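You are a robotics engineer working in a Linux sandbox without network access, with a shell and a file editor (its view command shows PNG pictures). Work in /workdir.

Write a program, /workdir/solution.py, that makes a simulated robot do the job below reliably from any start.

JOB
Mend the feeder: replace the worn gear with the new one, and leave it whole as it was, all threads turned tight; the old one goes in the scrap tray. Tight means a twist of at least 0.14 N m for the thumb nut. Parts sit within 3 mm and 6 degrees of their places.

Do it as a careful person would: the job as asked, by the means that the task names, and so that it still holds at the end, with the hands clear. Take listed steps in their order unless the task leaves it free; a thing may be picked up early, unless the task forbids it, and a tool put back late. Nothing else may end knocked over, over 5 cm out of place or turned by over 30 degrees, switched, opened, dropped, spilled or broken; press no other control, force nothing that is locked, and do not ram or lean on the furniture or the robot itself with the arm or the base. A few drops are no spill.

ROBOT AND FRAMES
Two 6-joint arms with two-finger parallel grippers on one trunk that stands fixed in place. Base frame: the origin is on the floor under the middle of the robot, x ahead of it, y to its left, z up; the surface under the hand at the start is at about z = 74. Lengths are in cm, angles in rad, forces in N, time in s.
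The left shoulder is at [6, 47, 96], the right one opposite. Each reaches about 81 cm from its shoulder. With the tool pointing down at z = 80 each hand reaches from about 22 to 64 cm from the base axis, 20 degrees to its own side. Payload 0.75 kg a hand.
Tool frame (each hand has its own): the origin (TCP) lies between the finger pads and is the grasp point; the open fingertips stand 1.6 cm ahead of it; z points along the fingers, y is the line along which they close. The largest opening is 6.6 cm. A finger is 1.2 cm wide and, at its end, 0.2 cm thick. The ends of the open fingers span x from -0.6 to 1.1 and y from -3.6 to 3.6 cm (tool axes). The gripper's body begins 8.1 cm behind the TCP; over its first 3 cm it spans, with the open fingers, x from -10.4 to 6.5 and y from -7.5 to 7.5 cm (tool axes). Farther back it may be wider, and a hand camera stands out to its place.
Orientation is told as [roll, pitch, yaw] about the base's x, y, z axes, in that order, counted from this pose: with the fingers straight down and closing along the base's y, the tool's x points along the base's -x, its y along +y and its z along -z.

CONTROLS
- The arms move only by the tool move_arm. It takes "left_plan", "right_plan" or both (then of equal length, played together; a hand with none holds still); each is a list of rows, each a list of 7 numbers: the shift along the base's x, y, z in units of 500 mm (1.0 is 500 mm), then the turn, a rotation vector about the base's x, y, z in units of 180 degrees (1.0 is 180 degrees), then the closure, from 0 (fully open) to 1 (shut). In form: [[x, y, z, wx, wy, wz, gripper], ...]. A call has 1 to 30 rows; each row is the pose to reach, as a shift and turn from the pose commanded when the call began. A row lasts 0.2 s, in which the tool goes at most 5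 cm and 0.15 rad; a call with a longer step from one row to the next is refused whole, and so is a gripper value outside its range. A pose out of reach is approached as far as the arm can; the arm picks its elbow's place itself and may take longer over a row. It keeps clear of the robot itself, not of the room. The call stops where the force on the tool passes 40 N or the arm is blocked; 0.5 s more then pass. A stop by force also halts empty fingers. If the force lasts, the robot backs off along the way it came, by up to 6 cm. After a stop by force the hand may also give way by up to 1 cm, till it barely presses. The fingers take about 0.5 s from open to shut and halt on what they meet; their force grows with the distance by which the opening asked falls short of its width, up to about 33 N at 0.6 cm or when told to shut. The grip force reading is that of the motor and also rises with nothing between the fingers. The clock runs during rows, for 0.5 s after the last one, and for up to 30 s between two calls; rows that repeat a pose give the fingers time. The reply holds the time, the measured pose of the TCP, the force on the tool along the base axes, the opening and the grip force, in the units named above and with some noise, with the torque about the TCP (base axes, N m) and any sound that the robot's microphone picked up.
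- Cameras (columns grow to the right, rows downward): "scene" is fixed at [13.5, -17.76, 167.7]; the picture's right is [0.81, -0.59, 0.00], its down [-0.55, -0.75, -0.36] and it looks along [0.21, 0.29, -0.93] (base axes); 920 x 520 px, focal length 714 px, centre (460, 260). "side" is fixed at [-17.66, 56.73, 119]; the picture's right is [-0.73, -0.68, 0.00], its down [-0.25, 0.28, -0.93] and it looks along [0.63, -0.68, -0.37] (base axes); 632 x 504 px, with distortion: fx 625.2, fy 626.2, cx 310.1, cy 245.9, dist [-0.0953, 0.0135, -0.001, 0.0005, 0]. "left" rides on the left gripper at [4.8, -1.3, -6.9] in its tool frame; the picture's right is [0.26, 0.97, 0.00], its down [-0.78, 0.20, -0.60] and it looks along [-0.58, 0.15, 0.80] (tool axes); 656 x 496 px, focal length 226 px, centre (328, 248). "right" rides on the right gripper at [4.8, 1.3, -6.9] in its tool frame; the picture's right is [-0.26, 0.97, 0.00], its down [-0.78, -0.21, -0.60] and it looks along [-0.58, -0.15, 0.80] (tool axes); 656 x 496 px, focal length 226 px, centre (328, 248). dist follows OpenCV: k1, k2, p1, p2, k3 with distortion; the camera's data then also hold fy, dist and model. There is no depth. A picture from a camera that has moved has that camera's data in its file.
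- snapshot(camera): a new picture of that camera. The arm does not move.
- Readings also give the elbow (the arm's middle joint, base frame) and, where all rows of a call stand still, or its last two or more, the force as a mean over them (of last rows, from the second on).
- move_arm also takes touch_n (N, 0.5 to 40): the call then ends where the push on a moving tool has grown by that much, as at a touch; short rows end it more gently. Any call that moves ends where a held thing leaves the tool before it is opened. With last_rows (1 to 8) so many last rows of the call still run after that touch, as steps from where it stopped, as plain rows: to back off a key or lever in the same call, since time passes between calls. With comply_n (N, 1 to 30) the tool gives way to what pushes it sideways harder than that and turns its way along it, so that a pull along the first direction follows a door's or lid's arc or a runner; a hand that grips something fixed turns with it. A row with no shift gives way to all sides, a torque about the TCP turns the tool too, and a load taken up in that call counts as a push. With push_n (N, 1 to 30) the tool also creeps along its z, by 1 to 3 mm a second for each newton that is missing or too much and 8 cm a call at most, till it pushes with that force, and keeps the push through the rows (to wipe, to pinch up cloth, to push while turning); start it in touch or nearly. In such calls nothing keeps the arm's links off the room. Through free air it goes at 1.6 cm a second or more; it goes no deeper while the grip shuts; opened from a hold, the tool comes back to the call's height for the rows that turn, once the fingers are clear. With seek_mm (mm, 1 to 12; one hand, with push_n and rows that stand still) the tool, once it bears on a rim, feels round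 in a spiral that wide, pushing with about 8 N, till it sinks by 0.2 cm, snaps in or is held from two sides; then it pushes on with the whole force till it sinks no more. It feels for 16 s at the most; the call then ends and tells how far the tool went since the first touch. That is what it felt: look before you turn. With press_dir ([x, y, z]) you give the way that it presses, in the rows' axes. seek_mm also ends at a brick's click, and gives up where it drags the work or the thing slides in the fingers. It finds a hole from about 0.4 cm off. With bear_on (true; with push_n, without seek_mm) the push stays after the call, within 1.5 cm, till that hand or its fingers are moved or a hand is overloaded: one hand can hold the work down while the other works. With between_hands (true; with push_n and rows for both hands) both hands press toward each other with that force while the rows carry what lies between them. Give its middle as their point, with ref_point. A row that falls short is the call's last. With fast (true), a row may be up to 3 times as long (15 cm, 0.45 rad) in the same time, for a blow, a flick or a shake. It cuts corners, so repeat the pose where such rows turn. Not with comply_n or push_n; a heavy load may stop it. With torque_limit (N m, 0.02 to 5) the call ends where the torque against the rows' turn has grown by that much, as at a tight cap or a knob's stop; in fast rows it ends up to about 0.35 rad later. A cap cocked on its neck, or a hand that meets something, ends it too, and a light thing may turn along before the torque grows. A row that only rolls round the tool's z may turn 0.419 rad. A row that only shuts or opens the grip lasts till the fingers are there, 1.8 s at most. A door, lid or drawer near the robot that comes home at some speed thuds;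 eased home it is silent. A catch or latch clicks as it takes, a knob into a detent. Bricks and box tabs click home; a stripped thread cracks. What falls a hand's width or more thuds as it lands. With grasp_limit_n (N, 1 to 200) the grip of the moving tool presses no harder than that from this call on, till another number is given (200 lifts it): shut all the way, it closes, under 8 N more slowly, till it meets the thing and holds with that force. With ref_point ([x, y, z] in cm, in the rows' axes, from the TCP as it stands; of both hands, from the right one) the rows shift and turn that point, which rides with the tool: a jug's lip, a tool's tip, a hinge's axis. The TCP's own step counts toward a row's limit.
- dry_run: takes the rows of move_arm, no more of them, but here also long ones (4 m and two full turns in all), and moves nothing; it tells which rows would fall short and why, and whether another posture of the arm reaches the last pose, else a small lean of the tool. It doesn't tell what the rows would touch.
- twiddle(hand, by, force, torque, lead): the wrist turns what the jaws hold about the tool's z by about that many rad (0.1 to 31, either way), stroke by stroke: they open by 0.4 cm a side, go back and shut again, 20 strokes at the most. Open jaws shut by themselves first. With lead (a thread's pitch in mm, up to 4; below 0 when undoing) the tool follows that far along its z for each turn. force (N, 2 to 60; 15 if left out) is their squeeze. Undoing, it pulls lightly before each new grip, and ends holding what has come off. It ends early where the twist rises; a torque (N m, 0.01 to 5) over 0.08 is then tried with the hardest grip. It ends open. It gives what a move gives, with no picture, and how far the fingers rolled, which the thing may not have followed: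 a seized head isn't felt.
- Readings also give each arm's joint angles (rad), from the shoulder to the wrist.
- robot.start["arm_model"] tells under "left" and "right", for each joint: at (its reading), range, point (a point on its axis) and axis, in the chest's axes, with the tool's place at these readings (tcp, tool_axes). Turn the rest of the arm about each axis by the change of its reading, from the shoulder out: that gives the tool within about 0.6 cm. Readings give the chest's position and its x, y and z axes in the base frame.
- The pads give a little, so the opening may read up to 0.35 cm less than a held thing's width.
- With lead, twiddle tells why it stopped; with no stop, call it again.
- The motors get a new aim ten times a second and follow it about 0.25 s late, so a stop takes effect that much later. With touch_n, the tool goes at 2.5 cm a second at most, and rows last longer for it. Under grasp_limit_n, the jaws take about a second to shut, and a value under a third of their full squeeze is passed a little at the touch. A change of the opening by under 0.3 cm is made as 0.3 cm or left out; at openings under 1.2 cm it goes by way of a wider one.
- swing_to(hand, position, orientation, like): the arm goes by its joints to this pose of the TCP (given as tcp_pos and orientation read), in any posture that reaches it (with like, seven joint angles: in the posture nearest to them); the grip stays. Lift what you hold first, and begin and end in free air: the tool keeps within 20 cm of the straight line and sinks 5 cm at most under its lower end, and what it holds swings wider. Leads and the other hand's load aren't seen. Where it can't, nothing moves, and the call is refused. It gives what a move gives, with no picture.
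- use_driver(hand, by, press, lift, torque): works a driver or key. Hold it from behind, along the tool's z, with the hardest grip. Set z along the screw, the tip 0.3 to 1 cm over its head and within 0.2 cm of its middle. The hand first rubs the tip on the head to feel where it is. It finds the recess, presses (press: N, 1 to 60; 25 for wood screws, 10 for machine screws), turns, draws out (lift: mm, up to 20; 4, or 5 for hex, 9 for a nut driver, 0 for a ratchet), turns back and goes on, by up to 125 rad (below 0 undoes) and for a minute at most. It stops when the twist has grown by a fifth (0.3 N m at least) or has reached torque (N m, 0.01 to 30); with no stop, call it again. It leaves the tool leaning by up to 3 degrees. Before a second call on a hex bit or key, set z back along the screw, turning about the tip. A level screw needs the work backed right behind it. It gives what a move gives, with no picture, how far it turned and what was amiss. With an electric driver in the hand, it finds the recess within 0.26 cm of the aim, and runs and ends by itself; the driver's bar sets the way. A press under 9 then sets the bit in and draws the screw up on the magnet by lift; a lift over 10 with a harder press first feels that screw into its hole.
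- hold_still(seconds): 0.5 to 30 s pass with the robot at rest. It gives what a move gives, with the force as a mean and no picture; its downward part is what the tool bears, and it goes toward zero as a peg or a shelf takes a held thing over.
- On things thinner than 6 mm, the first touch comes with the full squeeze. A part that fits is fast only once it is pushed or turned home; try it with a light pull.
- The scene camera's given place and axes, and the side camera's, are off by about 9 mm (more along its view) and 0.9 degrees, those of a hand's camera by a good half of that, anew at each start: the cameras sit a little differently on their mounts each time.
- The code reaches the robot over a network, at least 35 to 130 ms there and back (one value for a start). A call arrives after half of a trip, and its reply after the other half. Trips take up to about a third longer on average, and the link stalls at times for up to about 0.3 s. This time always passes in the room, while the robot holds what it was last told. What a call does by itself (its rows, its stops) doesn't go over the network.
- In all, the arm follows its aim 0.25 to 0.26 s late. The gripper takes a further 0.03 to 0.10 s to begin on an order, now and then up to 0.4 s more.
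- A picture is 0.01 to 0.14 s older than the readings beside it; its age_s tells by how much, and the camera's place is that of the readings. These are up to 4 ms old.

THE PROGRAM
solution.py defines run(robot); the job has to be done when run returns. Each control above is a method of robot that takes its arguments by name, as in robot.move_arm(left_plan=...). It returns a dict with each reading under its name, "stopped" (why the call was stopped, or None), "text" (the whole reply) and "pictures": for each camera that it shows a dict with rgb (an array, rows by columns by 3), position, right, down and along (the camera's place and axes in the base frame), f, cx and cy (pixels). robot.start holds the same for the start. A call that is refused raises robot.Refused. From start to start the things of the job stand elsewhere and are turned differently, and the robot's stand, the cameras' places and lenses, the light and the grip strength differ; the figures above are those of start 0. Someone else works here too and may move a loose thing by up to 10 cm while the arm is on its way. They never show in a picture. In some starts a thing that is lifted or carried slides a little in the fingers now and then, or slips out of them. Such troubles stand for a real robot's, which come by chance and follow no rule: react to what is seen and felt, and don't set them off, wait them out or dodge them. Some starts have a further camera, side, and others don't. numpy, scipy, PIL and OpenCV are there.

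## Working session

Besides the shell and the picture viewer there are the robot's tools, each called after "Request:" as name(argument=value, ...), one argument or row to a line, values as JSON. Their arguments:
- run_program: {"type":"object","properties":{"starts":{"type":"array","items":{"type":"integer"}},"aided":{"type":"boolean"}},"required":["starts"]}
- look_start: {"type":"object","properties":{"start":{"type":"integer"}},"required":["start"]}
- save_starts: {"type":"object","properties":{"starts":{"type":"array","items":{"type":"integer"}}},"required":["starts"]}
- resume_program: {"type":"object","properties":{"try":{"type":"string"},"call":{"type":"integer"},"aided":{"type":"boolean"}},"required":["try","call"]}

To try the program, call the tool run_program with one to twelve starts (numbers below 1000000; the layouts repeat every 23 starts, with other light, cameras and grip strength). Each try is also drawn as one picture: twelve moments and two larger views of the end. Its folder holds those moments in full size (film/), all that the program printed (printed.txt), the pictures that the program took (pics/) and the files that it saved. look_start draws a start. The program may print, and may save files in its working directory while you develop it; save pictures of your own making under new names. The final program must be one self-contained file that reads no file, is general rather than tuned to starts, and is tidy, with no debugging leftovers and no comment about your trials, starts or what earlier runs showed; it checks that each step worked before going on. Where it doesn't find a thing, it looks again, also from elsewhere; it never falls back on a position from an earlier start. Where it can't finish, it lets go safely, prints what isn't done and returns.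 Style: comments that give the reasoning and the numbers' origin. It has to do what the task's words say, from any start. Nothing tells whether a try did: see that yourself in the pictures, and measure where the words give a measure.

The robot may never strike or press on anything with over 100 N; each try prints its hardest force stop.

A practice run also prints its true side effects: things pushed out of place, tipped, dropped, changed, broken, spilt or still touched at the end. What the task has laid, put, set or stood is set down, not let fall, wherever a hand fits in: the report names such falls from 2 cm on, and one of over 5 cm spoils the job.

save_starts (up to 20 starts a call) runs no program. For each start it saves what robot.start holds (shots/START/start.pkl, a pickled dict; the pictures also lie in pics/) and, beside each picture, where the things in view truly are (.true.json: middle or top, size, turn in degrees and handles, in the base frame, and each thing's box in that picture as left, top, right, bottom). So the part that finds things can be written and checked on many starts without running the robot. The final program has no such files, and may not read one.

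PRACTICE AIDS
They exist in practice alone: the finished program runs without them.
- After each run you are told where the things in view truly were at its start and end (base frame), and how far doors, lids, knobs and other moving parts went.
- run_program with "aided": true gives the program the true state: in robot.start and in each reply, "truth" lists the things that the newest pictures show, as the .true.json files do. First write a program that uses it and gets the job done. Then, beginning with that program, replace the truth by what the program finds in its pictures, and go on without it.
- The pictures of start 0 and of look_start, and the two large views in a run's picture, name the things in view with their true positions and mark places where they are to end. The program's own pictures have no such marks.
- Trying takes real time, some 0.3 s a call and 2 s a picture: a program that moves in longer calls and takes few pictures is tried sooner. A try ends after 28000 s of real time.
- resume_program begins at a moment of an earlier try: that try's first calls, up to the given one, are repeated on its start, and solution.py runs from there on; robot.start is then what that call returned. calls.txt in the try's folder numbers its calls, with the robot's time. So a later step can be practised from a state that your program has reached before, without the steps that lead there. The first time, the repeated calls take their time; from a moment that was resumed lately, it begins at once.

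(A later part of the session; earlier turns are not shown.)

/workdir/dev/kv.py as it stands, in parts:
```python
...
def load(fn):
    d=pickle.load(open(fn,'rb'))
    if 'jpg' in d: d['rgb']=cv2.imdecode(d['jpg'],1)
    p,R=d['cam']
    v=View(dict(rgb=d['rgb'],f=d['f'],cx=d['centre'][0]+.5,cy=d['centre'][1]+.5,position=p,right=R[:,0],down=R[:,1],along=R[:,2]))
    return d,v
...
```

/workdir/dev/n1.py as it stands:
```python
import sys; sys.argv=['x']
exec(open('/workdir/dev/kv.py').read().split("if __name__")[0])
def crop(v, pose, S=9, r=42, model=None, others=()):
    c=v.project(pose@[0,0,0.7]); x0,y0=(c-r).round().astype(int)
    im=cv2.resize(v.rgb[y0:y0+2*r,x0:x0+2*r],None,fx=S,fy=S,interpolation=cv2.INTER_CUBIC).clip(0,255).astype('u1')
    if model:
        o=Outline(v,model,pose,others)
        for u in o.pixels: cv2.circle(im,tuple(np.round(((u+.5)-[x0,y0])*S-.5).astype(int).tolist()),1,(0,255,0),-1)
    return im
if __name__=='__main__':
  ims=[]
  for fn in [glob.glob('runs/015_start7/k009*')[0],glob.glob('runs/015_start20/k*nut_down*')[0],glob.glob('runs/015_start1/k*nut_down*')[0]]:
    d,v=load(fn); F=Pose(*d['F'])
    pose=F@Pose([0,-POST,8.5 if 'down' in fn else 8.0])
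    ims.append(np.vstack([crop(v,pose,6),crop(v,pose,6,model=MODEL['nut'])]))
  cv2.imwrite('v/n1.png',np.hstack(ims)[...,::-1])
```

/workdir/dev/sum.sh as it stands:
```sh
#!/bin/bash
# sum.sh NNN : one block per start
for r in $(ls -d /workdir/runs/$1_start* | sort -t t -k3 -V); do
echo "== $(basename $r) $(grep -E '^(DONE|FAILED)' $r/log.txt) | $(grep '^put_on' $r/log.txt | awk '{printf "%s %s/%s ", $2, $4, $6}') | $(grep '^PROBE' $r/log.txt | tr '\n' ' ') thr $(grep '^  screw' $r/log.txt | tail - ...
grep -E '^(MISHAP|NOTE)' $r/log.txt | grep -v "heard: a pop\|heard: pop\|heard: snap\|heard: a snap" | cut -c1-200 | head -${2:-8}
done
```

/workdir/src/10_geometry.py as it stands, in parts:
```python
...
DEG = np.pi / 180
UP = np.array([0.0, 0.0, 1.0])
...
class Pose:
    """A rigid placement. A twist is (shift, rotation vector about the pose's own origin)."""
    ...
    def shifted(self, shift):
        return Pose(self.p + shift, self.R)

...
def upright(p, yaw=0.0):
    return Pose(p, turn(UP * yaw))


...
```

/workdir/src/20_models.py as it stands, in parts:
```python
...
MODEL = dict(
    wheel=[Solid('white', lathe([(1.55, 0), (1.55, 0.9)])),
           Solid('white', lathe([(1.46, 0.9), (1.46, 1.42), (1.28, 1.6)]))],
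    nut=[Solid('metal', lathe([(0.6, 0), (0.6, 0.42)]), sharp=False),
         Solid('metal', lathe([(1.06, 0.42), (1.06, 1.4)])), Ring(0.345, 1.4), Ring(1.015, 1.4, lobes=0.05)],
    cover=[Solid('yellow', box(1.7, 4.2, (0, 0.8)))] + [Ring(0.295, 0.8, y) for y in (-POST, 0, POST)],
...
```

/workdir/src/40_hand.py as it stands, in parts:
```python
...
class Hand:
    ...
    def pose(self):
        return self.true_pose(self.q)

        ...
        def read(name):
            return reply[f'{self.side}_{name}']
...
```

```bash
cd /workdir; dev/sum.sh 017
```

```text
== 017_start0 DONE #669 | new 4.97/4.84 cover 7.21/7.20 nut 8.50/8.50 wheel 8.51/8.55  | PROBE 0.27  thr 1.44
NOTE 228 left stopped in row 12 (left hand): the held thing left the tool; the commanded pose is now the measured one ['stopped in row 12 (left hand): the held thing left the tool; the commanded pose 
MISHAP the worn gear slipped out of the fingers #228
MISHAP the cover is not where it was #352
== 017_start2 DONE #675 | new 4.95/4.82 cover 9.35/9.38 cover 7.18/7.18 nut 8.43/8.50 wheel 9.18/9.26 wheel 9.35/9.37 wheel 9.18/9.21 wheel 8.49/8.49  | PROBE 0.27  thr 1.27
== 017_start3 DONE #683 | new 4.94/4.85 cover 9.40/9.40 cover 7.22/7.22 nut 8.42/8.48 wheel 9.21/9.29 wheel 8.52/8.57  | PROBE 0.28  thr 1.47
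== 017_start4 DONE #743 | new 5.05/4.96 cover 7.30/7.26 nut 8.53/8.48 wheel 8.49/8.54  | PROBE 0.15 PROBE 0.16 PROBE 0.20  thr -0.24
== 017_start5 DONE #792 | new 4.83/4.85 cover 7.18/7.20 nut 8.83/8.86 nut 8.44/8.43 wheel 9.22/9.29 wheel 9.11/9.17 wheel 9.18/9.19 wheel 9.25/9.33 wheel 8.52/8.49  | PROBE 0.20  thr 1.29
MISHAP the wheel does not go on #685
== 017_start8 DONE #655 | new 4.97/4.97 cover 7.21/7.28 nut 8.50/8.56 wheel 8.52/8.54  | PROBE 0.28  thr 1.50
== 017_start9 DONE #846 | new 4.94/5.00 cover 7.16/7.18 nut 8.41/8.47 wheel 9.23/9.27 wheel 9.31/9.36 wheel 9.24/9.26 wheel 8.47/8.52  | PROBE 0.15 PROBE 0.15 PROBE 0.15 PROBE 0.19  thr -0.17
== 017_start10 DONE #908 | new 8.49/8.37 new 8.97/8.93 new 8.80/8.71 new 8.37/8.12 new 4.89/5.03 cover 7.22/7.26 nut 8.64/8.73 nut 8.48/8.53 wheel 8.46/8.51  | PROBE 0.28  thr 1.56
NOTE 248 right None ['heard: thud']
MISHAP the new does not go on #477
== 017_start11 DONE #694 | new 4.89/4.98 cover 7.11/7.16 nut 8.37/8.44 wheel 8.41/8.52  | PROBE 0.18 PROBE 0.17 PROBE 0.21  thr 0.38
== 017_start12 FAILED the left wrist was stopped | new 4.93/4.79 cover 7.07/7.10 nut 8.35/8.41  | PROBE 0.12  thr 0.55
NOTE 553 left stopped in row 1 (left hand): the held thing left the tool; the commanded pose is now the measured one ['stopped in row 1 (left hand): the held thing left the tool; the commanded pose is
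```

```bash
cd /workdir && for s in 0 4 9 11 12; do echo "== $s"; awk '/^  screw/{ if ($3<3.2) printf "%s(%s w%s z%s) ", $3,$7,$9,$13; last=$5-$7 } /^shut/ && seen {printf "\nSHUT w%s z%s | ", $(NF-9), $6} /^  screw/{if ($3<5) seen=1} /^PROBE/{printf "PROBE free %.2f", last} /MOVE wheel feeder/{exit}' runs/017_start$s/log.txt | cut -c1-1200; echo; done
```

```text
== 0
3.02(-0.02 w2.09 z8.41) 2.77(-0.02 w2.09 z8.42) 2.52(-0.01 w2.09 z8.43) 2.27(-0.02 w2.09 z8.43) 2.02(0.11 w2.09 z8.43) 1.92(0.19 w2.09 z8.45) 1.82(0.10 w2.06 z8.46) 1.72(0.22 w2.04 z8.47) 1.62(0.25 w2.04 z8.47) 
SHUT wq2 z8.33] | 1.59(0.26 w2.07 z8.33) 1.56(0.28 w2.07 z8.32) 1.53(0.27 w2.07 z8.33) 1.50(0.27 w2.09 z8.33) 1.47(0.26 w2.09 z8.32) 1.44(0.20 w2.09 z8.32) PROBE free 0.11

== 4
3.00(-0.01 w2.05 z8.45) 2.75(0.02 w2.05 z8.45) 2.50(0.01 w2.05 z8.43) 2.25(0.13 w2.05 z8.43) 2.15(0.17 w2.05 z8.42) 2.05(0.24 w2.05 z8.42) 1.95(0.28 w2.05 z8.42) 
SHUT wq2 z8.39] | 1.92(0.11 w2.09 z8.38) 1.89(0.17 w2.09 z8.39) 1.86(0.12 w2.09 z8.38) 1.83(0.18 w2.09 z8.38) 1.80(0.09 w2.05 z8.38) 1.77(0.15 w2.05 z8.38) PROBE free 0.09
SHUT wq2 z8.47] | 1.52(0.20 w2.05 z8.47) 1.42(0.23 w2.02 z8.48) 1.32(0.28 w2.05 z8.49) 
SHUT wq2 z8.32] | 1.07(0.18 w2.05 z8.28) 0.97(0.15 w2.05 z8.31) 0.87(0.32 w2.05 z8.32) 0.77(0.37 w2.05 z8.32) 
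SHUT w2.09 z8.47] | 0.74(0.23 w2.09 z8.47) 0.71(0.22 w2.09 z8.46) 0.68(0.18 w2.09 z8.47) 0.65(0.16 w2.09 z8.46) 0.62(0.16 w2.09 z8.45) 0.59(0.13 w2.09 z8.46) PROBE free 0.09
SHUT wq2 z8.49] | 0.34(0.30 w2.05 z8.49) 0.24(0.16 w2.05 z8.49) 0.14(0.17 w2.05 z8.49) 0.04(0.21 w2.05 z8.48) -0.06(0.32 w2.05 z8.48) 
SHUT wq2 z8.54] | -0.09(0.22 w2.09 z8.54) -0.12(0.27 w2.09 z8.54) -0.15(0.23 w2.09 z8.53) -0.18(0.19 w2.09 z8.53) -0.21(0.20 w2.09 z8.53) -0.24(0.18 w2.09 z8.52) PROBE free 0.09

== 9
3.00(0.01 w2.07 z8.49) 2.75(-0.01 w2.07 z8.48) 2.50(0.02 w2.07 z8.47) 2.25(0.01 w2.07 z8.45) 2.00(0.07 w2.07 z8.44) 1.90(0.17 w2.07 z8.44) 1.80(0.22 w2.07 z8.44) 1.70(0.29 w2.07 z8.44) 
SHUT wq2 z8.44] | 1.67(0.19 w2.07 z8.43) 1.64(0.12 w2.07 z8.43) 1.61(0.13 w2.07 z8.43) 1.58(0.15 w2.07 z8.43) 1.55(0.20 w2.07 z8.42) 1.52(0.24 w2.07 z8.43) PROBE free 0.10
SHUT wq2 z-3.46 | 1.27(0.28 w2.07 z8.66) 1.17(0.27 w2.07 z8.66) 
SHUT wq2 z8.53] | 1.14(0.20 w2.07 z8.53) 1.11(0.20 w2.07 z8.52) 1.08(0.11 w2.07 z8.52) 1.05(0.15 w2.07 z8.52) 1.02(0.16 w2.07 z8.52) 0.99(0.08 w2.07 z8.51) PROBE free 0.10
SHUT wq2 z8.41] | 0.74(0.26 w2.07 z8.43) 0.64(0.30 w2.07 z8.43) 
SHUT wq2 z8.33] | 0.61(0.22 w2.07 z8.33) 0.58(0.22 w2.07 z8.33) 0.55(0.21 w2.07 z8.33) 0.52(0.11 w2.07 z8.33) 0.49(0.14 w2.07 z8.32) 0.46(0.15 w2.07 z8.32) PROBE free 0.10
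SHUT wq2 z8.43] | 0.21(0.16 w2.07 z8.43) 0.11(0.29 w2.07 z8.44) 0.01(0.32 w2.07 z8.45) 
SHUT wq2 z8.53] | -0.02(0.24 w2.07 z8.53) -0.05(0.24 w2.07 z8.53) -0.08(0.19 w2.07 z8.52) -0.11(0.21 w2.07 z8.52) -0.14(0.13 w2.07 z8.51) -0.17(0.10 w2.07 z8.50) PROBE free 0.10

== 11
2.97(-0.00 w2.05 z8.59) 2.72(0.03 w2.05 z8.58) 2.47(0.01 w2.05 z8.57) 2.22(0.12 w2.05 z8.57) 2.12(0.19 w2.05 z8.57) 2.02(0.25 w2.05 z8.56) 1.92(0.35 w2.06 z8.56) 
SHUT wq2 z8.55] | 1.89(0.21 w2.08 z8.55) 1.86(0.24 w2.08 z8.55) 1.83(0.20 w2.08 z8.54) 1.80(0.18 w2.06 z8.54) 1.77(0.17 w2.06 z8.53) 1.74(0.14 w2.06 z8.53) PROBE free 0.11
SHUT wq2 z8.54] | 1.49(0.19 w2.03 z8.54) 1.39(0.23 w2.05 z8.57) 1.29(0.32 w2.06 z8.58) 
SHUT w2.08 z8.54] | 1.26(0.23 w2.08 z8.53) 1.23(0.23 w2.08 z8.53) 1.20(0.22 w2.08 z8.53) 1.17(0.17 w2.08 z8.53) 1.14(0.16 w2.06 z8.53) 1.11(0.17 w2.06 z8.52) PROBE free 0.11
SHUT wq2 z8.58] | 0.86(0.18 w2.05 z8.59) 0.76(0.20 w2.05 z8.58) 0.66(0.36 w2.06 z8.59) 0.56(0.28 w2.05 z8.60) 
SHUT w2.08 z8.44] | 0.53(0.23 w2.08 z8.44) 0.50(0.23 w2.08 z8.43) 0.47(0.22 w2.08 z8.43) 0.44(0.21 w2.08 z8.42) 0.41(0.14 w2.08 z8.42) 0.38(0.12 w2.06 z8.41) PROBE free 0.11

== 12
2.98(-0.00 w2.06 z8.57) 2.73(0.02 w2.06 z8.53) 2.48(-0.02 w2.06 z8.52) 2.23(0.13 w2.06 z8.52) 2.13(0.21 w2.06 z8.52) 2.03(0.28 w2.06 z8.53) 1.93(0.35 w2.06 z8.54) 
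SHUT wq2 z8.31] | 1.90(0.20 w2.06 z8.31) 1.87(0.22 w2.06 z8.32) 1.84(0.12 w2.06 z8.33) 1.81(0.13 w2.06 z8.33) 1.78(0.11 w2.06 z8.33) 1.75(0.05 w2.06 z8.32) PROBE free 0.11
SHUT wq2 z8.47] | 1.50(0.16 w2.03 z8.50) 1.40(0.19 w2.06 z8.50) 1.30(0.30 w2.06 z8.49) 1.20(-0.00 w2.06 z8.51) 1.10(0.14 w2.03 z8.51) 1.00(0.26 w2.03 z8.51) 0.90(-0.03 w1.93 z8.51) 0.80(-0.09 w1.85 z8.49) 0.55(0.06 w1.23 z8.56) 
```

```bash
cd /workdir && for s in 0 2 3 4 5 8 9 10 11; do echo "== $s"; awk '/MOVE wheel feeder/{p=1} p&&/^held wheel/{h=$3" "$4} p&&/TRUE wheel/&&h{sub(/ *TRUE wheel/,""); sub(/yaw [-0-9.]*/,""); print h, $0; h=""} p&&/^put_on/{print}' runs/017_start$s/log.txt | cut -c1-120 | head -9; done
```

```text
== 0
0.69 41  [ 0.1  0.2 12.1] est-true [-0.06 -0.04 -0.08]  tilt 0 est tilt 0.27
0.70 42  [ 0.   0.  10.2] est-true [-0.01  0.05 -0.08]  tilt 1 est tilt 0.76
0.74 45  [0.  0.  8.5] est-true [0.01 0.06 0.05]  tilt 0 est tilt 0.84
put_on wheel felt 8.51 seen 8.55
== 2
0.75 45  [ 0.  -0.1 12.1] est-true [-0.06 -0.03 -0.05]  tilt 0 est tilt 0.44
0.69 42  [ 0.1  0.  10.4] est-true [-0.02 -0.01 -0.04]  tilt 1 est tilt 0.62
0.72 43  [ 0.1 -0.1  9.3] est-true [-0.08  0.06 -0.04]  tilt 1 est tilt 0.82
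put_on wheel felt 9.18 seen 9.26
0.76 47  [ 0.1  0.  10.4] est-true [-0.06 -0.    0.02]  tilt 1 est tilt 0.50
0.72 44  [ 0.1 -0.1  9.4] est-true [-0.03 -0.   -0.03]  tilt 0 est tilt 0.48
put_on wheel felt 9.35 seen 9.37
0.78 46  [ 0.2 -0.2 10.5] est-true [-0.02  0.04 -0.07]  tilt 1 est tilt 0.84
0.71 44  [0.  0.  9.2] est-true [-0.01 -0.02  0.01]  tilt 1 est tilt 0.57
== 3
0.67 42  [ 0.   0.  12.2] est-true [-0.06  0.03 -0.09]  tilt 1 est tilt 0.44
0.71 45  [ 0.   0.  10.3] est-true [-0.03  0.04  0.03]  tilt 1 est tilt 0.57
0.69 45  [ 0.  -0.1  9.3] est-true [-0.01  0.09 -0.01]  tilt 1 est tilt 0.93
put_on wheel felt 9.21 seen 9.29
0.72 46  [ 0.  -0.1 10.3] est-true [-0.06  0.05 -0.02]  tilt 0 est tilt 0.64
0.75 49  [0.  0.  8.5] est-true [-0.03  0.02  0.07]  tilt 0 est tilt 0.76
put_on wheel felt 8.52 seen 8.57
== 4
0.78 50  [-0.2  0.3 11.7] est-true [-0.04 -0.08 -0.02]  tilt 1 est tilt 0.46
0.73 48  [-0.1 -0.2 10.2] est-true [-0.04  0.01 -0.05]  tilt 1 est tilt 0.67
0.76 48  [0.  0.  8.5] est-true [-0.03  0.01  0.04]  tilt 0 est tilt 0.50
put_on wheel felt 8.49 seen 8.54
== 5
0.68 39  [ 0.1 -0.1 12. ] est-true [-0.09  0.09 -0.06]  tilt 1 est tilt 0.30
0.70 40  [ 0.2 -0.2 10.5] est-true [-0.1   0.03 -0.11]  tilt 1 est tilt 0.57
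0.77 43  [ 0.1 -0.1  9.4] est-true [-0.01 -0.01 -0.11]  tilt 0 est tilt 0.71
put_on wheel felt 9.22 seen 9.29
0.70 38  [ 0.   0.  10.4] est-true [-0.05 -0.02 -0.12]  tilt 1 est tilt 0.71
0.78 43  [0.  0.  9.2] est-true [-0.01  0.02 -0.03]  tilt 1 est tilt 0.78
put_on wheel felt 9.11 seen 9.17
0.71 40  [ 0.2 -0.3 10.5] est-true [-0.07  0.09 -0.11]  tilt 1 est tilt 0.95
0.79 44  [ 0.1 -0.1  9.3] est-true [-0.07  0.04 -0.11]  tilt 1 est tilt 0.60
== 8
0.77 51  [ 0.   0.1 11.9] est-true [-0.1  -0.01 -0.03]  tilt 1 est tilt 0.30
0.77 50  [ 0.  0. 10.] est-true [-0.05  0.    0.  ]  tilt 1 est tilt 0.34
0.79 52  [0.  0.  8.5] est-true [-0.03  0.03  0.04]  tilt 1 est tilt 0.49
put_on wheel felt 8.52 seen 8.54
== 9
0.73 47  [ 0.1  0.  12.1] est-true [-0.1   0.06 -0.03]  tilt 1 est tilt 0.30
0.69 45  [ 0.1  0.  10.3] est-true [-0.05  0.04  0.05]  tilt 1 est tilt 0.62
0.72 47  [ 0.1 -0.1  9.3] est-true [-0.08  0.11 -0.03]  tilt 1 est tilt 0.94
put_on wheel felt 9.23 seen 9.27
0.72 46  [ 0.2 -0.1 10.4] est-true [-0.01  0.04 -0.  ]  tilt 1 est tilt 0.77
0.74 48  [ 0.1 -0.1  9.4] est-true [-0.07  0.04 -0.04]  tilt 1 est tilt 0.66
put_on wheel felt 9.31 seen 9.36
0.68 43  [ 0.   0.  10.2] est-true [-0.    0.07  0.05]  tilt 1 est tilt 0.18
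0.75 49  [ 0.  -0.1  9.2] est-true [0.   0.12 0.06]  tilt 1 est tilt 0.24
== 10
0.76 44  [-0.1  0.2 12.1] est-true [ 0.03 -0.06 -0.08]  tilt 0 est tilt 0.50
0.73 45  [ 0.   0.  10.5] est-true [ 0.01 -0.04 -0.07]  tilt 0 est tilt 0.66
0.73 45  [0.  0.  8.5] est-true [0.03 0.01 0.01]  tilt 0 est tilt 1.25
put_on wheel felt 8.46 seen 8.51
== 11
0.78 53  [-0.1 -0.1 12.2] est-true [-0.02  0.04 -0.14]  tilt 0 est tilt 0.52
0.72 50  [ 0.1 -0.1 10.5] est-true [-0.02  0.   -0.07]  tilt 1 est tilt 0.87
0.72 50  [0.  0.  8.5] est-true [-0.02  0.02  0.02]  tilt 1 est tilt 0.90
put_on wheel felt 8.41 seen 8.52
```

```bash
cd /workdir && awk '/MOVE wheel feeder/{p=1} p' runs/017_start5/log.txt | grep -E "step|put_on|PIC" | awk '/wheel_j/{q=1} /put_on/{q=0; print} q&&/step/' | sed -e 's/tw.*lead/lead/' | cut -c4-130 | head -50
```

```text
step #606 p [-0.06  0.1   9.85] off [-0.06  0.1 ] lean [ 0.5 -0. ] B 2.6 F [-5  5] lead [  0 -16  -1   1  -7   4]
step #607 p [-0.04  0.06  9.8 ] off [-0.04  0.06] lean [0.4 0. ] B 1.5 F [-1  3] lead [  0 -14   0   3  -9   3]
step #608 p [-0.03  0.05  9.59] off [-0.03  0.05] lean [0.4 0. ] B 2.2 F [-3  4] lead [  0 -14   1   3 -12   2]
step #609 p [ 0.07 -0.08  9.25] off [ 0.07 -0.08] lean [0.1 0.4] B 4.4 F [ 1 -1] lead [  0 -14   0   3  -4  -3]
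step #610 p [ 0.08 -0.09  9.25] off [ 0.08 -0.09] lean [0.  0.5] B 7.9 F [ 4 -4] lead [ 0 -9  0  3 -3 -5]
step #611 p [ 0.06 -0.07  9.23] off [ 0.06 -0.07] lean [0.  0.4] B 5.9 F [ 1 -1] lead [ 0 -6  3  5 -7 -7]
step #612 p [ 0.07 -0.07  9.22] off [ 0.07 -0.07] lean [0.  0.4] B 11.0 F [ 3 -3] lead [  0  -4   7   5 -10  -7]
_on wheel felt 9.22 seen 9.29
step #624 p [ 0.01 -0.07 10.23] off [ 0.01 -0.07] lean [0.4 0.6] B 2.2 F [-1  0] lead [ 1 -8 -5  0 -2 -2]
step #625 p [-0.01 -0.08  9.98] off [-0.01 -0.08] lean [0.4 0.6] B 1.7 F [ 1 -1] lead [ 0 -7 -5 -2  0 -4]
step #626 p [-0.   -0.07  9.7 ] off [-0.   -0.07] lean [0.5 0.5] B 3.0 F [ 0 -1] lead [  1 -11  -2  -3  -1  -4]
step #627 p [-0.06 -0.02  9.57] off [-0.06 -0.02] lean [0.6 0.4] B 2.1 F [1 0] lead [  0 -11  -6  -5   2  -3]
step #628 p [-0.02  0.3   9.6 ] off [-0.02  0.3 ] lean [ 0.6 -0.3] B -2.6 F [-2  3] lead [  1 -33 -10   2  -4   2]
step #629 p [0.03 0.18 9.8 ] off [0.03 0.18] lean [ 0.5 -0.1] B -2.8 F [-2  1] lead [  3 -31 -12   3  -3   3]
step #630 p [ 0.02 -0.07  9.81] off [ 0.02 -0.07] lean [0.4 0.5] B 1.5 F [-4  4] lead [  3 -13 -11   1   1   2]
step #631 p [ 0.06 -0.17  9.79] off [ 0.06 -0.17] lean [0.4 0.7] B 2.5 F [ 0 -1] lead [  3 -12  -5  -2   0   2]
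step #632 p [ 0.06 -0.18  9.7 ] off [ 0.06 -0.18] lean [0.4 0.7] B 2.3 F [-1  1] lead [  2 -11  -1  -3  -2   2]
step #633 p [-0.01  0.12  9.27] off [-0.01  0.12] lean [ 0.4 -0. ] B 1.6 F [-4  5] lead [  2 -11  -8   3  -1   1]
step #634 p [0.03 0.08 9.2 ] off [0.03 0.08] lean [0.3 0.1] B 3.4 F [-2  3] lead [  2 -10  -5   4  -6   1]
step #635 p [0.02 0.08 9.18] off [0.02 0.08] lean [0.3 0.1] B 6.6 F [-4  5] lead [  2  -7  -2   6 -13   1]
step #636 p [-0.03  0.04  9.11] off [-0.03  0.04] lean [0.4 0.4] B 11.9 F [ 2 -3] lead [  2  -2  -5   4 -13   2]
_on wheel felt 9.11 seen 9.17
step #648 p [-0.05  0.03 10.01] off [-0.05  0.03] lean [0.6 0.5] B 1.0 F [ 2 -1] lead [  1 -12  -2  -1   0   0]
step #649 p [-0.05  0.04  9.88] off [-0.05  0.04] lean [0.5 0.6] B 3.0 F [ 0 -2] lead [ 0 -9 -4  0 -1 -2]
step #650 p [-0.05 -0.03  9.62] off [-0.05 -0.03] lean [0.6 0.6] B 1.9 F [0 0] lead [  0 -13   2  -2  -6  -3]
step #651 p [-0.01 -0.06  9.43] off [-0.01 -0.06] lean [0.5 0.5] B 2.4 F [ 0 -2] lead [  0 -13   5  -2  -8  -5]
step #652 p [-0.02 -0.03  9.24] off [-0.02 -0.03] lean [0.5 0.6] B 5.8 F [ 2 -2] lead [  0 -11   4  -3  -8  -4]
step #653 p [-0.01 -0.04  9.23] off [-0.01 -0.04] lean [0.5 0.6] B 10.0 F [ 5 -5] lead [  0  -8   6  -6 -12  -4]
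step #654 p [-0.01 -0.04  9.23] off [-0.01 -0.04] lean [0.4 0.7] B 11.3 F [ 2 -4] lead [  0  -5   8  -6 -15  -3]
step #655 p [-0.01  0.01  9.2 ] off [-0.01  0.01] lean [0.2 0.5] B 10.9 F [-2  2] lead [ -1   0   6  -2 -18  -4]
step #656 p [-0.    0.03  9.18] off [-0.    0.03] lean [0.2 0.4] B 15.1 F [ 0 -2] lead [ -1   2  11   0 -26  -4]
_on wheel felt 9.18 seen 9.19
step #668 p [-0.01  0.02 10.19] off [-0.01  0.02] lean [0.2 0.3] B 1.0 F [-1  0] lead [  1 -12  -1  -3  -3  -3]
step #669 p [-0.04  0.02  9.98] off [-0.04  0.02] lean [0.3 0.3] B 2.9 F [-2  1] lead [  0 -12   2  -3  -8  -4]
step #670 p [ 0.01 -0.03  9.82] off [ 0.01 -0.03] lean [0.2 0.3] B 2.6 F [0 0] lead [  0 -13   4  -3  -9  -3]
step #671 p [-0.04  0.02  9.51] off [-0.04  0.02] lean [0.2 0.3] B 1.8 F [ 1 -1] lead [  0 -11  -2  -4  -5   3]
step #672 p [0.13 0.01 9.29] off [0.13 0.01] lean [-0.1  0.3] B 2.6 F [ 0 -1] lead [  1 -12   1   1  -4   4]
step #673 p [0.14 0.01 9.27] off [0.14 0.01] lean [-0.1  0.3] B 7.6 F [ 4 -4] lead [  1 -10   5   4  -8   4]
step #674 p [0.13 0.01 9.27] off [0.13 0.01] lean [-0.1  0.3] B 7.7 F [-1  3] lead [  1  -7   8   6 -12   2]
step #675 p [0.14 0.01 9.26] off [0.14 0.01] lean [-0.2  0.4] B 12.5 F [ 3 -2] lead [  1  -3   8   9 -13   1]
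step #676 p [0.13 0.   9.26] off [0.13 0.  ] lean [-0.2  0.5] B 13.9 F [ 2 -1] lead [  1   2   8  12 -13   0]
step #677 p [0.13 0.   9.25] off [0.13 0.  ] lean [-0.2  0.7] B 15.3 F [0 1] lead [  2   7   8  14 -14   0]
step #678 p [ 0.12 -0.01  9.25] off [ 0.12 -0.01] lean [-0.2  0.7] B 18.3 F [1 0] lead [  2  10  10  16 -16  -2]
_on wheel felt 9.25 seen 9.33
step #738 p [ 0.12  0.11 10.22] off [0.12 0.11] lean [-0.4  0.6] B 1.8 F [-2  3] lead [ 1 -8 -6  3  0  2]
step #739 p [0.11 0.09 9.96] off [0.11 0.09] lean [-0.3  0.5] B 2.1 F [0 0] lead [  1 -10  -2   5  -5   3]
step #740 p [ 0.05 -0.03  9.81] off [ 0.05 -0.03] lean [-0.1  0.8] B 2.2 F [0 0] lead [  1 -10  -1   4  -3   1]
step #741 p [0.03 0.01 9.56] off [0.03 0.01] lean [-0.1  0.8] B 3.9 F [1 0] lead [ 1 -8 -4  4  0  2]
step #742 p [-0.1   0.01  9.3 ] off [-0.1   0.01] lean [0.2 0.8] B 5.4 F [-4  5] lead [ 1 -8 -6  1 -2  2]
step #743 p [-0.07  0.11  8.96] off [-0.07  0.11] lean [0.4 0.6] B 2.6 F [-2  2] lead [  3 -11  -2  -1  -9   2]
```

```bash
cd /workdir && cat > solution.py <<'E'
import numpy as np
def run(robot):
    def show(tag, r):
        print(tag, r['time_s'], r['left_tcp_pos'], r['left_orientation'], r['left_wrist_force'], r['left_width'], [l for l in r['text'].split('\n') if l.strip() and not l.startswith(('left', 'right', 'chest', 'time', 'stops so far'))])
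        r = robot.snapshot(camera='left')
        print([(t['centre'], t['tilt']) for t in r['truth'] if 'wheel' in t['name']])
    show('start', robot.start)
    show('seek', robot.move_arm(left_plan=[[0, 0, 0, 0, 0, 0, 1]] * 2, push_n=10, seek_mm=3))
    show('still', robot.move_arm(left_plan=[[0, 0, 0, 0, 0, 0, 1]] * 2))
E
```

```text
(no output)
```

Request:
resume_program(
  try="017_start5",
  call=612,
  aided=true,
)

```text
start 5: the program ran to its end; ended at 631 s after 5 calls; force stops 0; side effects: ff wheel is still touched; picture: runs/018_start5/film.png
truly, at the start (base frame, cm): new gear middle [28.0, 16.0, 75.4], turned -65.0 degrees; feeder cover middle [41.0, 5.0, 81.6], turned -90.0 degrees; thumb nut middle [41.0, 1.7, 82.7], turned -90.0 degrees; feed wheel middle [41.0, 5.0, 83.2], turned -90.0 degrees; worn gear middle [41.0, 5.0, 80.0], turned -90.0 degrees; scrap tray top [31.5, 1.2, 74.4], turned -85.0 degrees; scrap tray middle [31.5, 1.2, 75.1], turned -85.0 degrees; blue fuse middle [37.5, 35.2, 75.8], turned -90.0 degrees; terminal block middle [43.0, 35.2, 75.8], turned -90.0 degrees; spares dish middle [28.0, 16.0, 74.6], turned -65.0 degrees; red fuse middle [37.5, 40.8, 75.8], turned -90.0 degrees; terminal block middle [43.0, 40.8, 75.8], turned -90.0 degrees; memory card middle [48.5, 38.0, 76.2], turned -90.0 degrees; module stand middle [43.0, 38.0, 74.7], turned -90.0 degrees; feeder leaflet middle [64.0, 6.4, 87.3], turned -100.0 degrees
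truly, at the end (base frame, cm): new gear middle [41.0, 5.0, 80.0], turned -66.0 degrees; feeder cover middle [41.1, 5.0, 81.6], turned -90.0 degrees; thumb nut middle [41.0, 1.7, 82.7], turned 148.0 degrees; feed wheel middle [41.0, 5.0, 83.4], turned 0.0 degrees; worn gear middle [31.6, 1.2, 75.4], turned -89.0 degrees; scrap tray top [31.5, 1.2, 74.4], turned -85.0 degrees; scrap tray middle [31.5, 1.2, 75.1], turned -85.0 degrees; spares dish middle [27.9, 16.0, 74.6], turned -65.0 degrees; feeder leaflet middle [64.0, 6.4, 87.3], turned -100.0 degrees; terminal block middle [43.0, 35.2, 75.8], turned -90.0 degrees; blue fuse middle [37.5, 35.2, 75.8], turned -90.0 degrees; module stand middle [43.0, 38.0, 74.7], turned -90.0 degrees; memory card middle [48.5, 38.0, 76.2], turned -90.0 degrees; terminal block middle [43.0, 40.8, 75.8], turned -90.0 degrees; red fuse middle [37.5, 40.8, 75.8], turned -90.0 degrees
start 625.2 [40.75, 4.35, 85.75] [-0.054, -0.089, -1.642] [2.9, -3.8, 12.1] 3.08 []
[([41.1, 4.9, 84.2], 0)]
seek 629.6 [40.64, 4.51, 84.95] [-0.052, -0.096, -1.649] [-3.3, 4.7, -0.6] 3.08 ['the left tool went since the first touch: [-0.11, 0.15, -0.82]', 'stopped in row 2 (left hand): it sank and bears again, or is held from two sides; the commanded pose is now the measured one']
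[([41.0, 5.0, 83.3], 1)]
still 630.7 [40.64, 4.52, 84.96] [-0.052, -0.096, -1.649] [-3.6, 3.6, -0.8] 3.08 []
[([41.0, 5.0, 83.4], 1)]
```

```bash
cd /workdir && grep -v "^   step" runs/017_start10/log.txt | grep -v "^fixed\|^PIC" | awk '/MOVE worn/{p=1} /MOVE cover feeder/{p=0} p' | sed -e 's/ | .*//' -e 's/ tw .* w / w /' -e 's/ q2.*//' | cut -c1-150 | head -70
```

```text
MOVE worn tray #251
shut #265 p [ 0.02 -0.25  6.2 ] off [0.02 0.  ] lean [ 0.4 -0.1] B 3.4 F [1 2] w 1.48
stance worn yaw -90.50 lean 0.15 room 1.95 cost 0.00
held worn 1.00 35 [-0.11 -0.02  0.07 -0.23 -0.41 -0.04]
      TRUE worn [ -7.1  -18.1    5.81] est-true [-0.05  0.05 -0.11] yaw -90.00 tilt 1 est tilt 0.97
spot tray 0.97 0.98 194 [ -7.04 -18.04  -0.15] moved [ 0.26  0.22 -0.15]
stance worn yaw -90.50 lean 0.61 room 1.88 cost 0.08
open #291 p [ -6.95 -18.19   1.53] off  lean [-0.  -0.5] B -2.1 F [0 0] w 2.57
spot worn 1.00 0.98 40 [ -7.1  -18.01   0.27] moved [-0.07  0.02  0.02]
      TRUE worn [ -7.1  -18.1    0.41] est-true [ 0.    0.09 -0.14] yaw -90.00 tilt 0 est tilt 0.07
MOVE new feeder #295
fingers left 0.93 0.99 96 [-0.32  0.38 -0.22  0.    0.   -0.  ]
fingers left 0.96 0.96 82 [ 0.  0. -0.  0.  0. -0.]
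stance new yaw -90.58 lean 0.00 room 1.95 cost 0.00
spot new 1.00 0.98 49 [-8.36  9.57  0.39] moved [-0.06 -0.03 -0.01]
      TRUE new [-8.3   9.4   0.41] est-true [-0.06  0.18 -0.02] yaw -90.00 tilt 0 est tilt 0.21
spot new 0.99 0.90 54 [-8.37  9.53  0.37] moved [-0.01 -0.04 -0.01]
      TRUE new [-8.3   9.4   0.41] est-true [-0.07  0.14 -0.04] yaw -90.00 tilt 0 est tilt 0.29
shut #322 p [-8.4  9.3  1.7] off [-0.03  0.02] lean [0.1 0.5] B 1.9 F [-2  4] w 1.48
lay new [-17.42   7.19   0.  ] -0.58 room 4.75
held new 0.86 38 [ 0.06  0.03  0.02  0.24 -1.15 -0.05]
      TRUE new [-17.3    6.9    2.81] est-true [-0.05  0.07 -0.11] yaw -90.00 tilt 1 est tilt 1.49
open #336 p [-17.39   6.79   1.29] off  lean [-0.4  0.6] B -2.4 F [ 1 -3] w 2.78
spot new 0.99 0.96 50 [-17.36   7.14  -0.  ] moved [ 0.04  0.   -0.  ]
      TRUE new [-17.4    7.     0.01] est-true [ 0.04  0.14 -0.01] yaw -90.00 tilt 0 est tilt 0.15
MOVE new feeder #341
stance new yaw -90.58 lean 0.00 room 2.69 cost 0.00
spot new 0.99 0.92 48 [-17.38   7.18   0.01] moved [-0.02  0.04  0.01]
      TRUE new [-17.4    7.     0.01] est-true [ 0.02  0.19 -0.  ] yaw -90.00 tilt 0 est tilt 0.22
spot new 0.98 0.87 52 [-17.4    7.16  -0.05] moved [-0.02 -0.03 -0.05]
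      TRUE new [-17.4    7.     0.01] est-true [ 0.    0.16 -0.06] yaw -90.00 tilt 0 est tilt 0.31
shut #360 p [-17.38   6.93   1.17] off [0.02 0.02] lean [ 0.3 -0.1] B 3.4 F [0 0] w 1.48
held new 0.79 38 [-0.15 -0.01  0.13 -0.09 -0.9  -0.05]
      TRUE new [ 0.1   0.1  12.01] est-true [-0.08 -0.21 -0.2 ] yaw -90.00 tilt 0 est tilt 1.03
held new 0.85 40 [ 0.01  0.01 -0.01  0.03 -0.05 -0.03]
      TRUE new [ 0.    0.1  10.41] est-true [-0.05 -0.09 -0.18] yaw -90.00 tilt 0 est tilt 0.86
held new 0.79 34 [-0.23 -0.01  0.14 -0.08 -0.74 -0.03]
      TRUE new [0.   0.1  8.71] est-true [-0.03 -0.24 -0.34] yaw -92.00 tilt 8 est tilt 1.33
put_on new felt 8.49 seen 8.37
held new 0.83 35 [-0.02 -0.    0.06 -0.   -0.39  0.  ]
      TRUE new [ 0.1   0.4  10.71] est-true [-0.07 -0.27 -0.36] yaw -92.00 tilt 7 est tilt 0.91
held new 0.84 37 [-0.05 -0.02  0.04 -0.14 -0.21  0.01]
      TRUE new [0.1  0.4  9.41] est-true [-0.1  -0.32 -0.48] yaw -92.00 tilt 6 est tilt 0.38
put_on new felt 8.97 seen 8.93
held new 0.77 33 [-0.04 -0.02  0.06 -0.39 -0.16 -0.03]
      TRUE new [ 0.    0.4  10.71] est-true [-0.05 -0.32 -0.53] yaw -92.00 tilt 7 est tilt 0.78
held new 0.86 37 [-0.11 -0.    0.09  0.11 -0.23  0.04]
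      TRUE new [0.1  0.5  9.31] est-true [-0.06 -0.35 -0.6 ] yaw -93.00 tilt 9 est tilt 1.34
put_on new felt 8.80 seen 8.71
held new 0.71 30 [-0.11 -0.02  0.14 -0.59 -0.68 -0.02]
      TRUE new [ 0.    0.4  10.81] est-true [-0.12 -0.44 -0.84] yaw -93.00 tilt 10 est tilt 1.61
held new 0.70 28 [-0.3  -0.05  0.26 -0.51 -1.3  -0.04]
      TRUE new [0.1  0.6  9.31] est-true [-0.22 -0.59 -1.19] yaw -95.00 tilt 17 est tilt 1.71
put_on new felt 8.37 seen 8.12
MISHAP the new does not go on #477
lay new [  3.58 -12.81   0.  ] -0.58 room 5.70
held new 0.88 35 [-0.07 -0.01  0.13 -0.07 -0.42 -0.02]
      TRUE new [  3.9  -12.1    4.11] est-true [-0.22 -0.71 -1.18] yaw -95.00 tilt 16 est tilt 0.55
open #497 p [  3.97 -12.11   1.43] off  lean [ 1.  -5.5] B -1.2 F [1 1] w 2.87
spot new 1.00 0.92 47 [  3.98 -12.13   0.04] moved [0.22 0.63 0.04]
      TRUE new [  3.9  -12.     0.01] est-true [ 0.08 -0.13  0.03] yaw -95.00 tilt 0 est tilt 0.09
MOVE new feeder #502
stance new yaw -90.58 lean 0.00 room 1.60 cost 0.00
spot new 1.00 0.98 50 [  3.99 -12.14   0.04] moved [ 0.01 -0.01 -0.  ]
      TRUE new [  3.9  -12.     0.01] est-true [ 0.09 -0.14  0.03] yaw -95.00 tilt 0 est tilt 0.19
spot new 1.00 0.92 55 [  4.02 -12.23   0.08] moved [ 0.03 -0.09  0.04]
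      TRUE new [  3.9  -12.     0.01] est-true [ 0.12 -0.22  0.07] yaw -95.00 tilt 0 est tilt 0.16
shut #520 p [  3.87 -12.62   1.28] off [-0.15 -0.15] lean [0.5 0.3] B 3.3 F [-4 -4] w 1.47
held new 0.71 35 [-0.08 -0.01 -0.09  0.06 -0.99 -0.02]
      TRUE new [-0.2   0.3  11.61] est-true [ 0.02 -0.08 -0.02] yaw -95.00 tilt 0 est tilt 0.50
```

```bash
cd /workdir && grep -v "^fixed\|^PIC" runs/017_start0/log.txt | awk '/MOVE worn/{p=1} /MOVE new feeder/{p=0} p' | sed -e 's/ | .*//' -e 's/ tw .* w / w /' -e 's/ q2.*//' | cut -c1-150 | awk '/shut/{s++} s>=1' | grep -v "step #2[0-2]\|step #2[4-9]" | head -30; sed -n 225,232p runs/017_start0/calls.txt
```

```text
shut #214 p [ 0.07 -0.26  6.49] off [ 0.07 -0.01] lean [-0.1  0.2] B -0.5 F [0 1] w 1.48
lay worn [-14.58  -9.02   0.  ] -0.36 room 7.50
NOTE 228 left stopped in row 12 (left hand): the held thing left the tool; the commanded pose is now the measured one ['stopped in row 12 (left hand):
MISHAP the worn gear slipped out of the fingers #228
   step #230 p [-14.82  -9.62   5.45] off [ 0.06 -0.24] lean [-0.4  1.4] B -4.0 F [ 2 -4] w 2.60
MOVE worn tray #232
sight worn ['0.80 [-14.61  -8.77]', '0.80 [-14.61  -8.77]', '0.44 [-7.24  7.43]', '0.41 [-7.23  7.43]', '0.37 [-16.83   9.22]']
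      TRUE worn [-14.4   -8.7    0.01] est-true [-0.21 -0.07 -0.01] yaw -70.00 tilt 0 est tilt 0.00
fingers right 0.94 0.99 115 [-0.48  0.43  0.52  0.   -0.    0.01]
fingers right 0.90 0.98 99 [ 0.   -0.01 -0.01 -0.    0.    0.  ]
stance worn yaw -90.36 lean 0.00 room 3.09 cost 0.00
spot worn 1.00 0.86 37 [-14.75  -8.6   -0.04] moved [-0.14  0.17 -0.04]
      TRUE worn [-14.4   -8.7    0.01] est-true [-0.35  0.11 -0.05] yaw -70.00 tilt 0 est tilt 0.29
spot worn 0.99 0.80 41 [-14.76  -8.58  -0.07] moved [-0.01  0.01 -0.03]
      TRUE worn [-14.4   -8.7    0.01] est-true [-0.36  0.12 -0.08] yaw -70.00 tilt 0 est tilt 0.29
shut #260 p [-14.79  -8.92   1.08] off [-0.03 -0.08] lean [ 0.  -0.3] B 3.3 F [-1 -4] w 1.46
stance worn yaw -90.36 lean 0.26 room 1.96 cost 0.00
held worn 0.79 30 [-0.17 -0.04  0.46 -0.3  -1.95 -0.04]
      TRUE worn [  0.9  -15.6    5.41] est-true [-0.5  -0.14  0.01] yaw -71.00 tilt 0 est tilt 1.10
spot tray 0.85 0.96 187 [  0.01 -15.99  -0.01] moved [-0.44 -0.   -0.01]
stance worn yaw -90.36 lean 1.24 room 1.92 cost 0.08
open #276 p [  0.07 -16.26   1.88] off  lean [ 0.  -1.3] B -0.8 F [-2 -1] w 2.65
spot worn 1.00 0.95 42 [  0.03 -16.01   0.34] moved [-0.03 -0.05 -0.04]
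      TRUE worn [  0.5  -15.8    0.41] est-true [-0.46 -0.2  -0.07] yaw -70.00 tilt 0 est tilt 0.33
225 263.0 s move_arm
226 263.8 s move_arm
227 264.5 s move_arm
228 267.4 s move_arm
229 268.6 s move_arm
230 269.4 s move_arm
231 270.6 s move_arm
232 271.4 s swing_to
```

```bash
cd /workdir && cat > dev/g1.py <<'E'
__name__='x'
exec(open('/workdir/dev/n1.py').read())
import glob
F0S={0:(41,5),1:(51,10),2:(41,15),3:(46,15),4:(41,0),5:(41,5),6:(46,10),7:(46,-5),8:(41,0),9:(46,10),10:(41,0),11:(46,15),12:(46,10),13:(41,-5),14:(36,10),15:(41,15),16:(46,-5),17:(41,10),18:(46,10),19:(46,10),20:(46,10),21:(46,5),22:(46,10)}
NAMES = dict(wheel='feed wheel', nut='thumb nut', cover='feeder cover', worn='worn gear', new='new gear')
HALF=dict(wheel=.8,nut=.7,cover=.4,worn=1.,new=1.)
def true_pose(fn,d,name):
    t=[t for t in d['truth'] if t['name']==NAMES[name]]
    if not t: return None,None
    t=t[0]; s=int(fn.split('start')[1].split('/')[0])%23; F=Pose(*d['F'])
    return F@upright(np.array(t['centre'])-[*F0S[s],74+HALF[name]],t['yaw']*DEG-F.yaw),t
if 'G1' in os.environ:
  ims=[]
  for s in (10,4,11,0):
    fn=sorted(glob.glob(f'runs/017_start{s}/k*new_j*'))[0]
    d,v=load(fn); pose,t=true_pose(fn,d,'new')
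    ims.append(np.vstack([crop(v,pose.shifted(.3*UP),5,38),crop(v,pose.shifted(0*UP),5,38,model=MODEL['new'])]))
  print(t)
  cv2.imwrite('v/n1.png',np.hstack(ims)[...,::-1])
E
G1=1 python3 dev/g1.py
```

```text
{'name': 'new gear', 'centre': [41.0, 5.0, 85.4], 'size': [2.1, 2.1, 2.0], 'yaw': -54.0, 'tilt': 1, 'foot_top_z': [84.4, 86.4]}
```

View /workdir/v/n1.png

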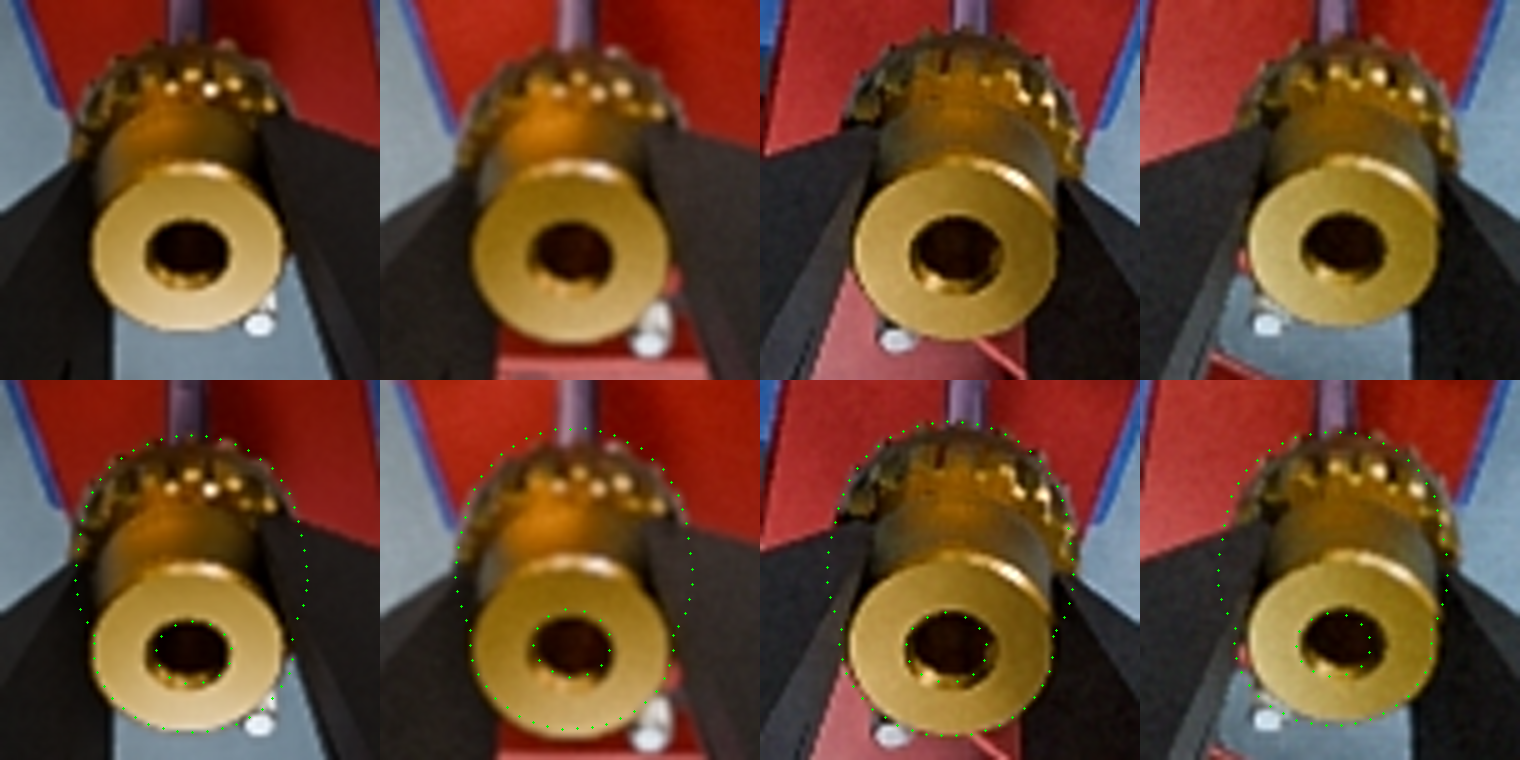

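```bash
cd /workdir && cat > dev/g2.py <<'E'
exec(open('/workdir/dev/g1.py').read())
ims=[]
for s,tag,name in ((10,'wheel_j','wheel'),(5,'wheel_j','wheel'),(4,'_tray','worn'),(11,'_tray','worn')):
    fn=sorted(glob.glob(f'runs/017_start{s}/k*{tag}*'))[0]
    d,v=load(fn); pose=Pose(*d['tool'])@Pose(*d['grip'])
    ims.append(np.vstack([crop(v,pose.shifted(.3*UP),4,48),crop(v,pose.shifted(0*UP),4,48,model=MODEL[name])]))
cv2.imwrite('v/n1.png',np.hstack(ims)[...,::-1])
E
python3 dev/g2.py
```

```text
(no output)
```

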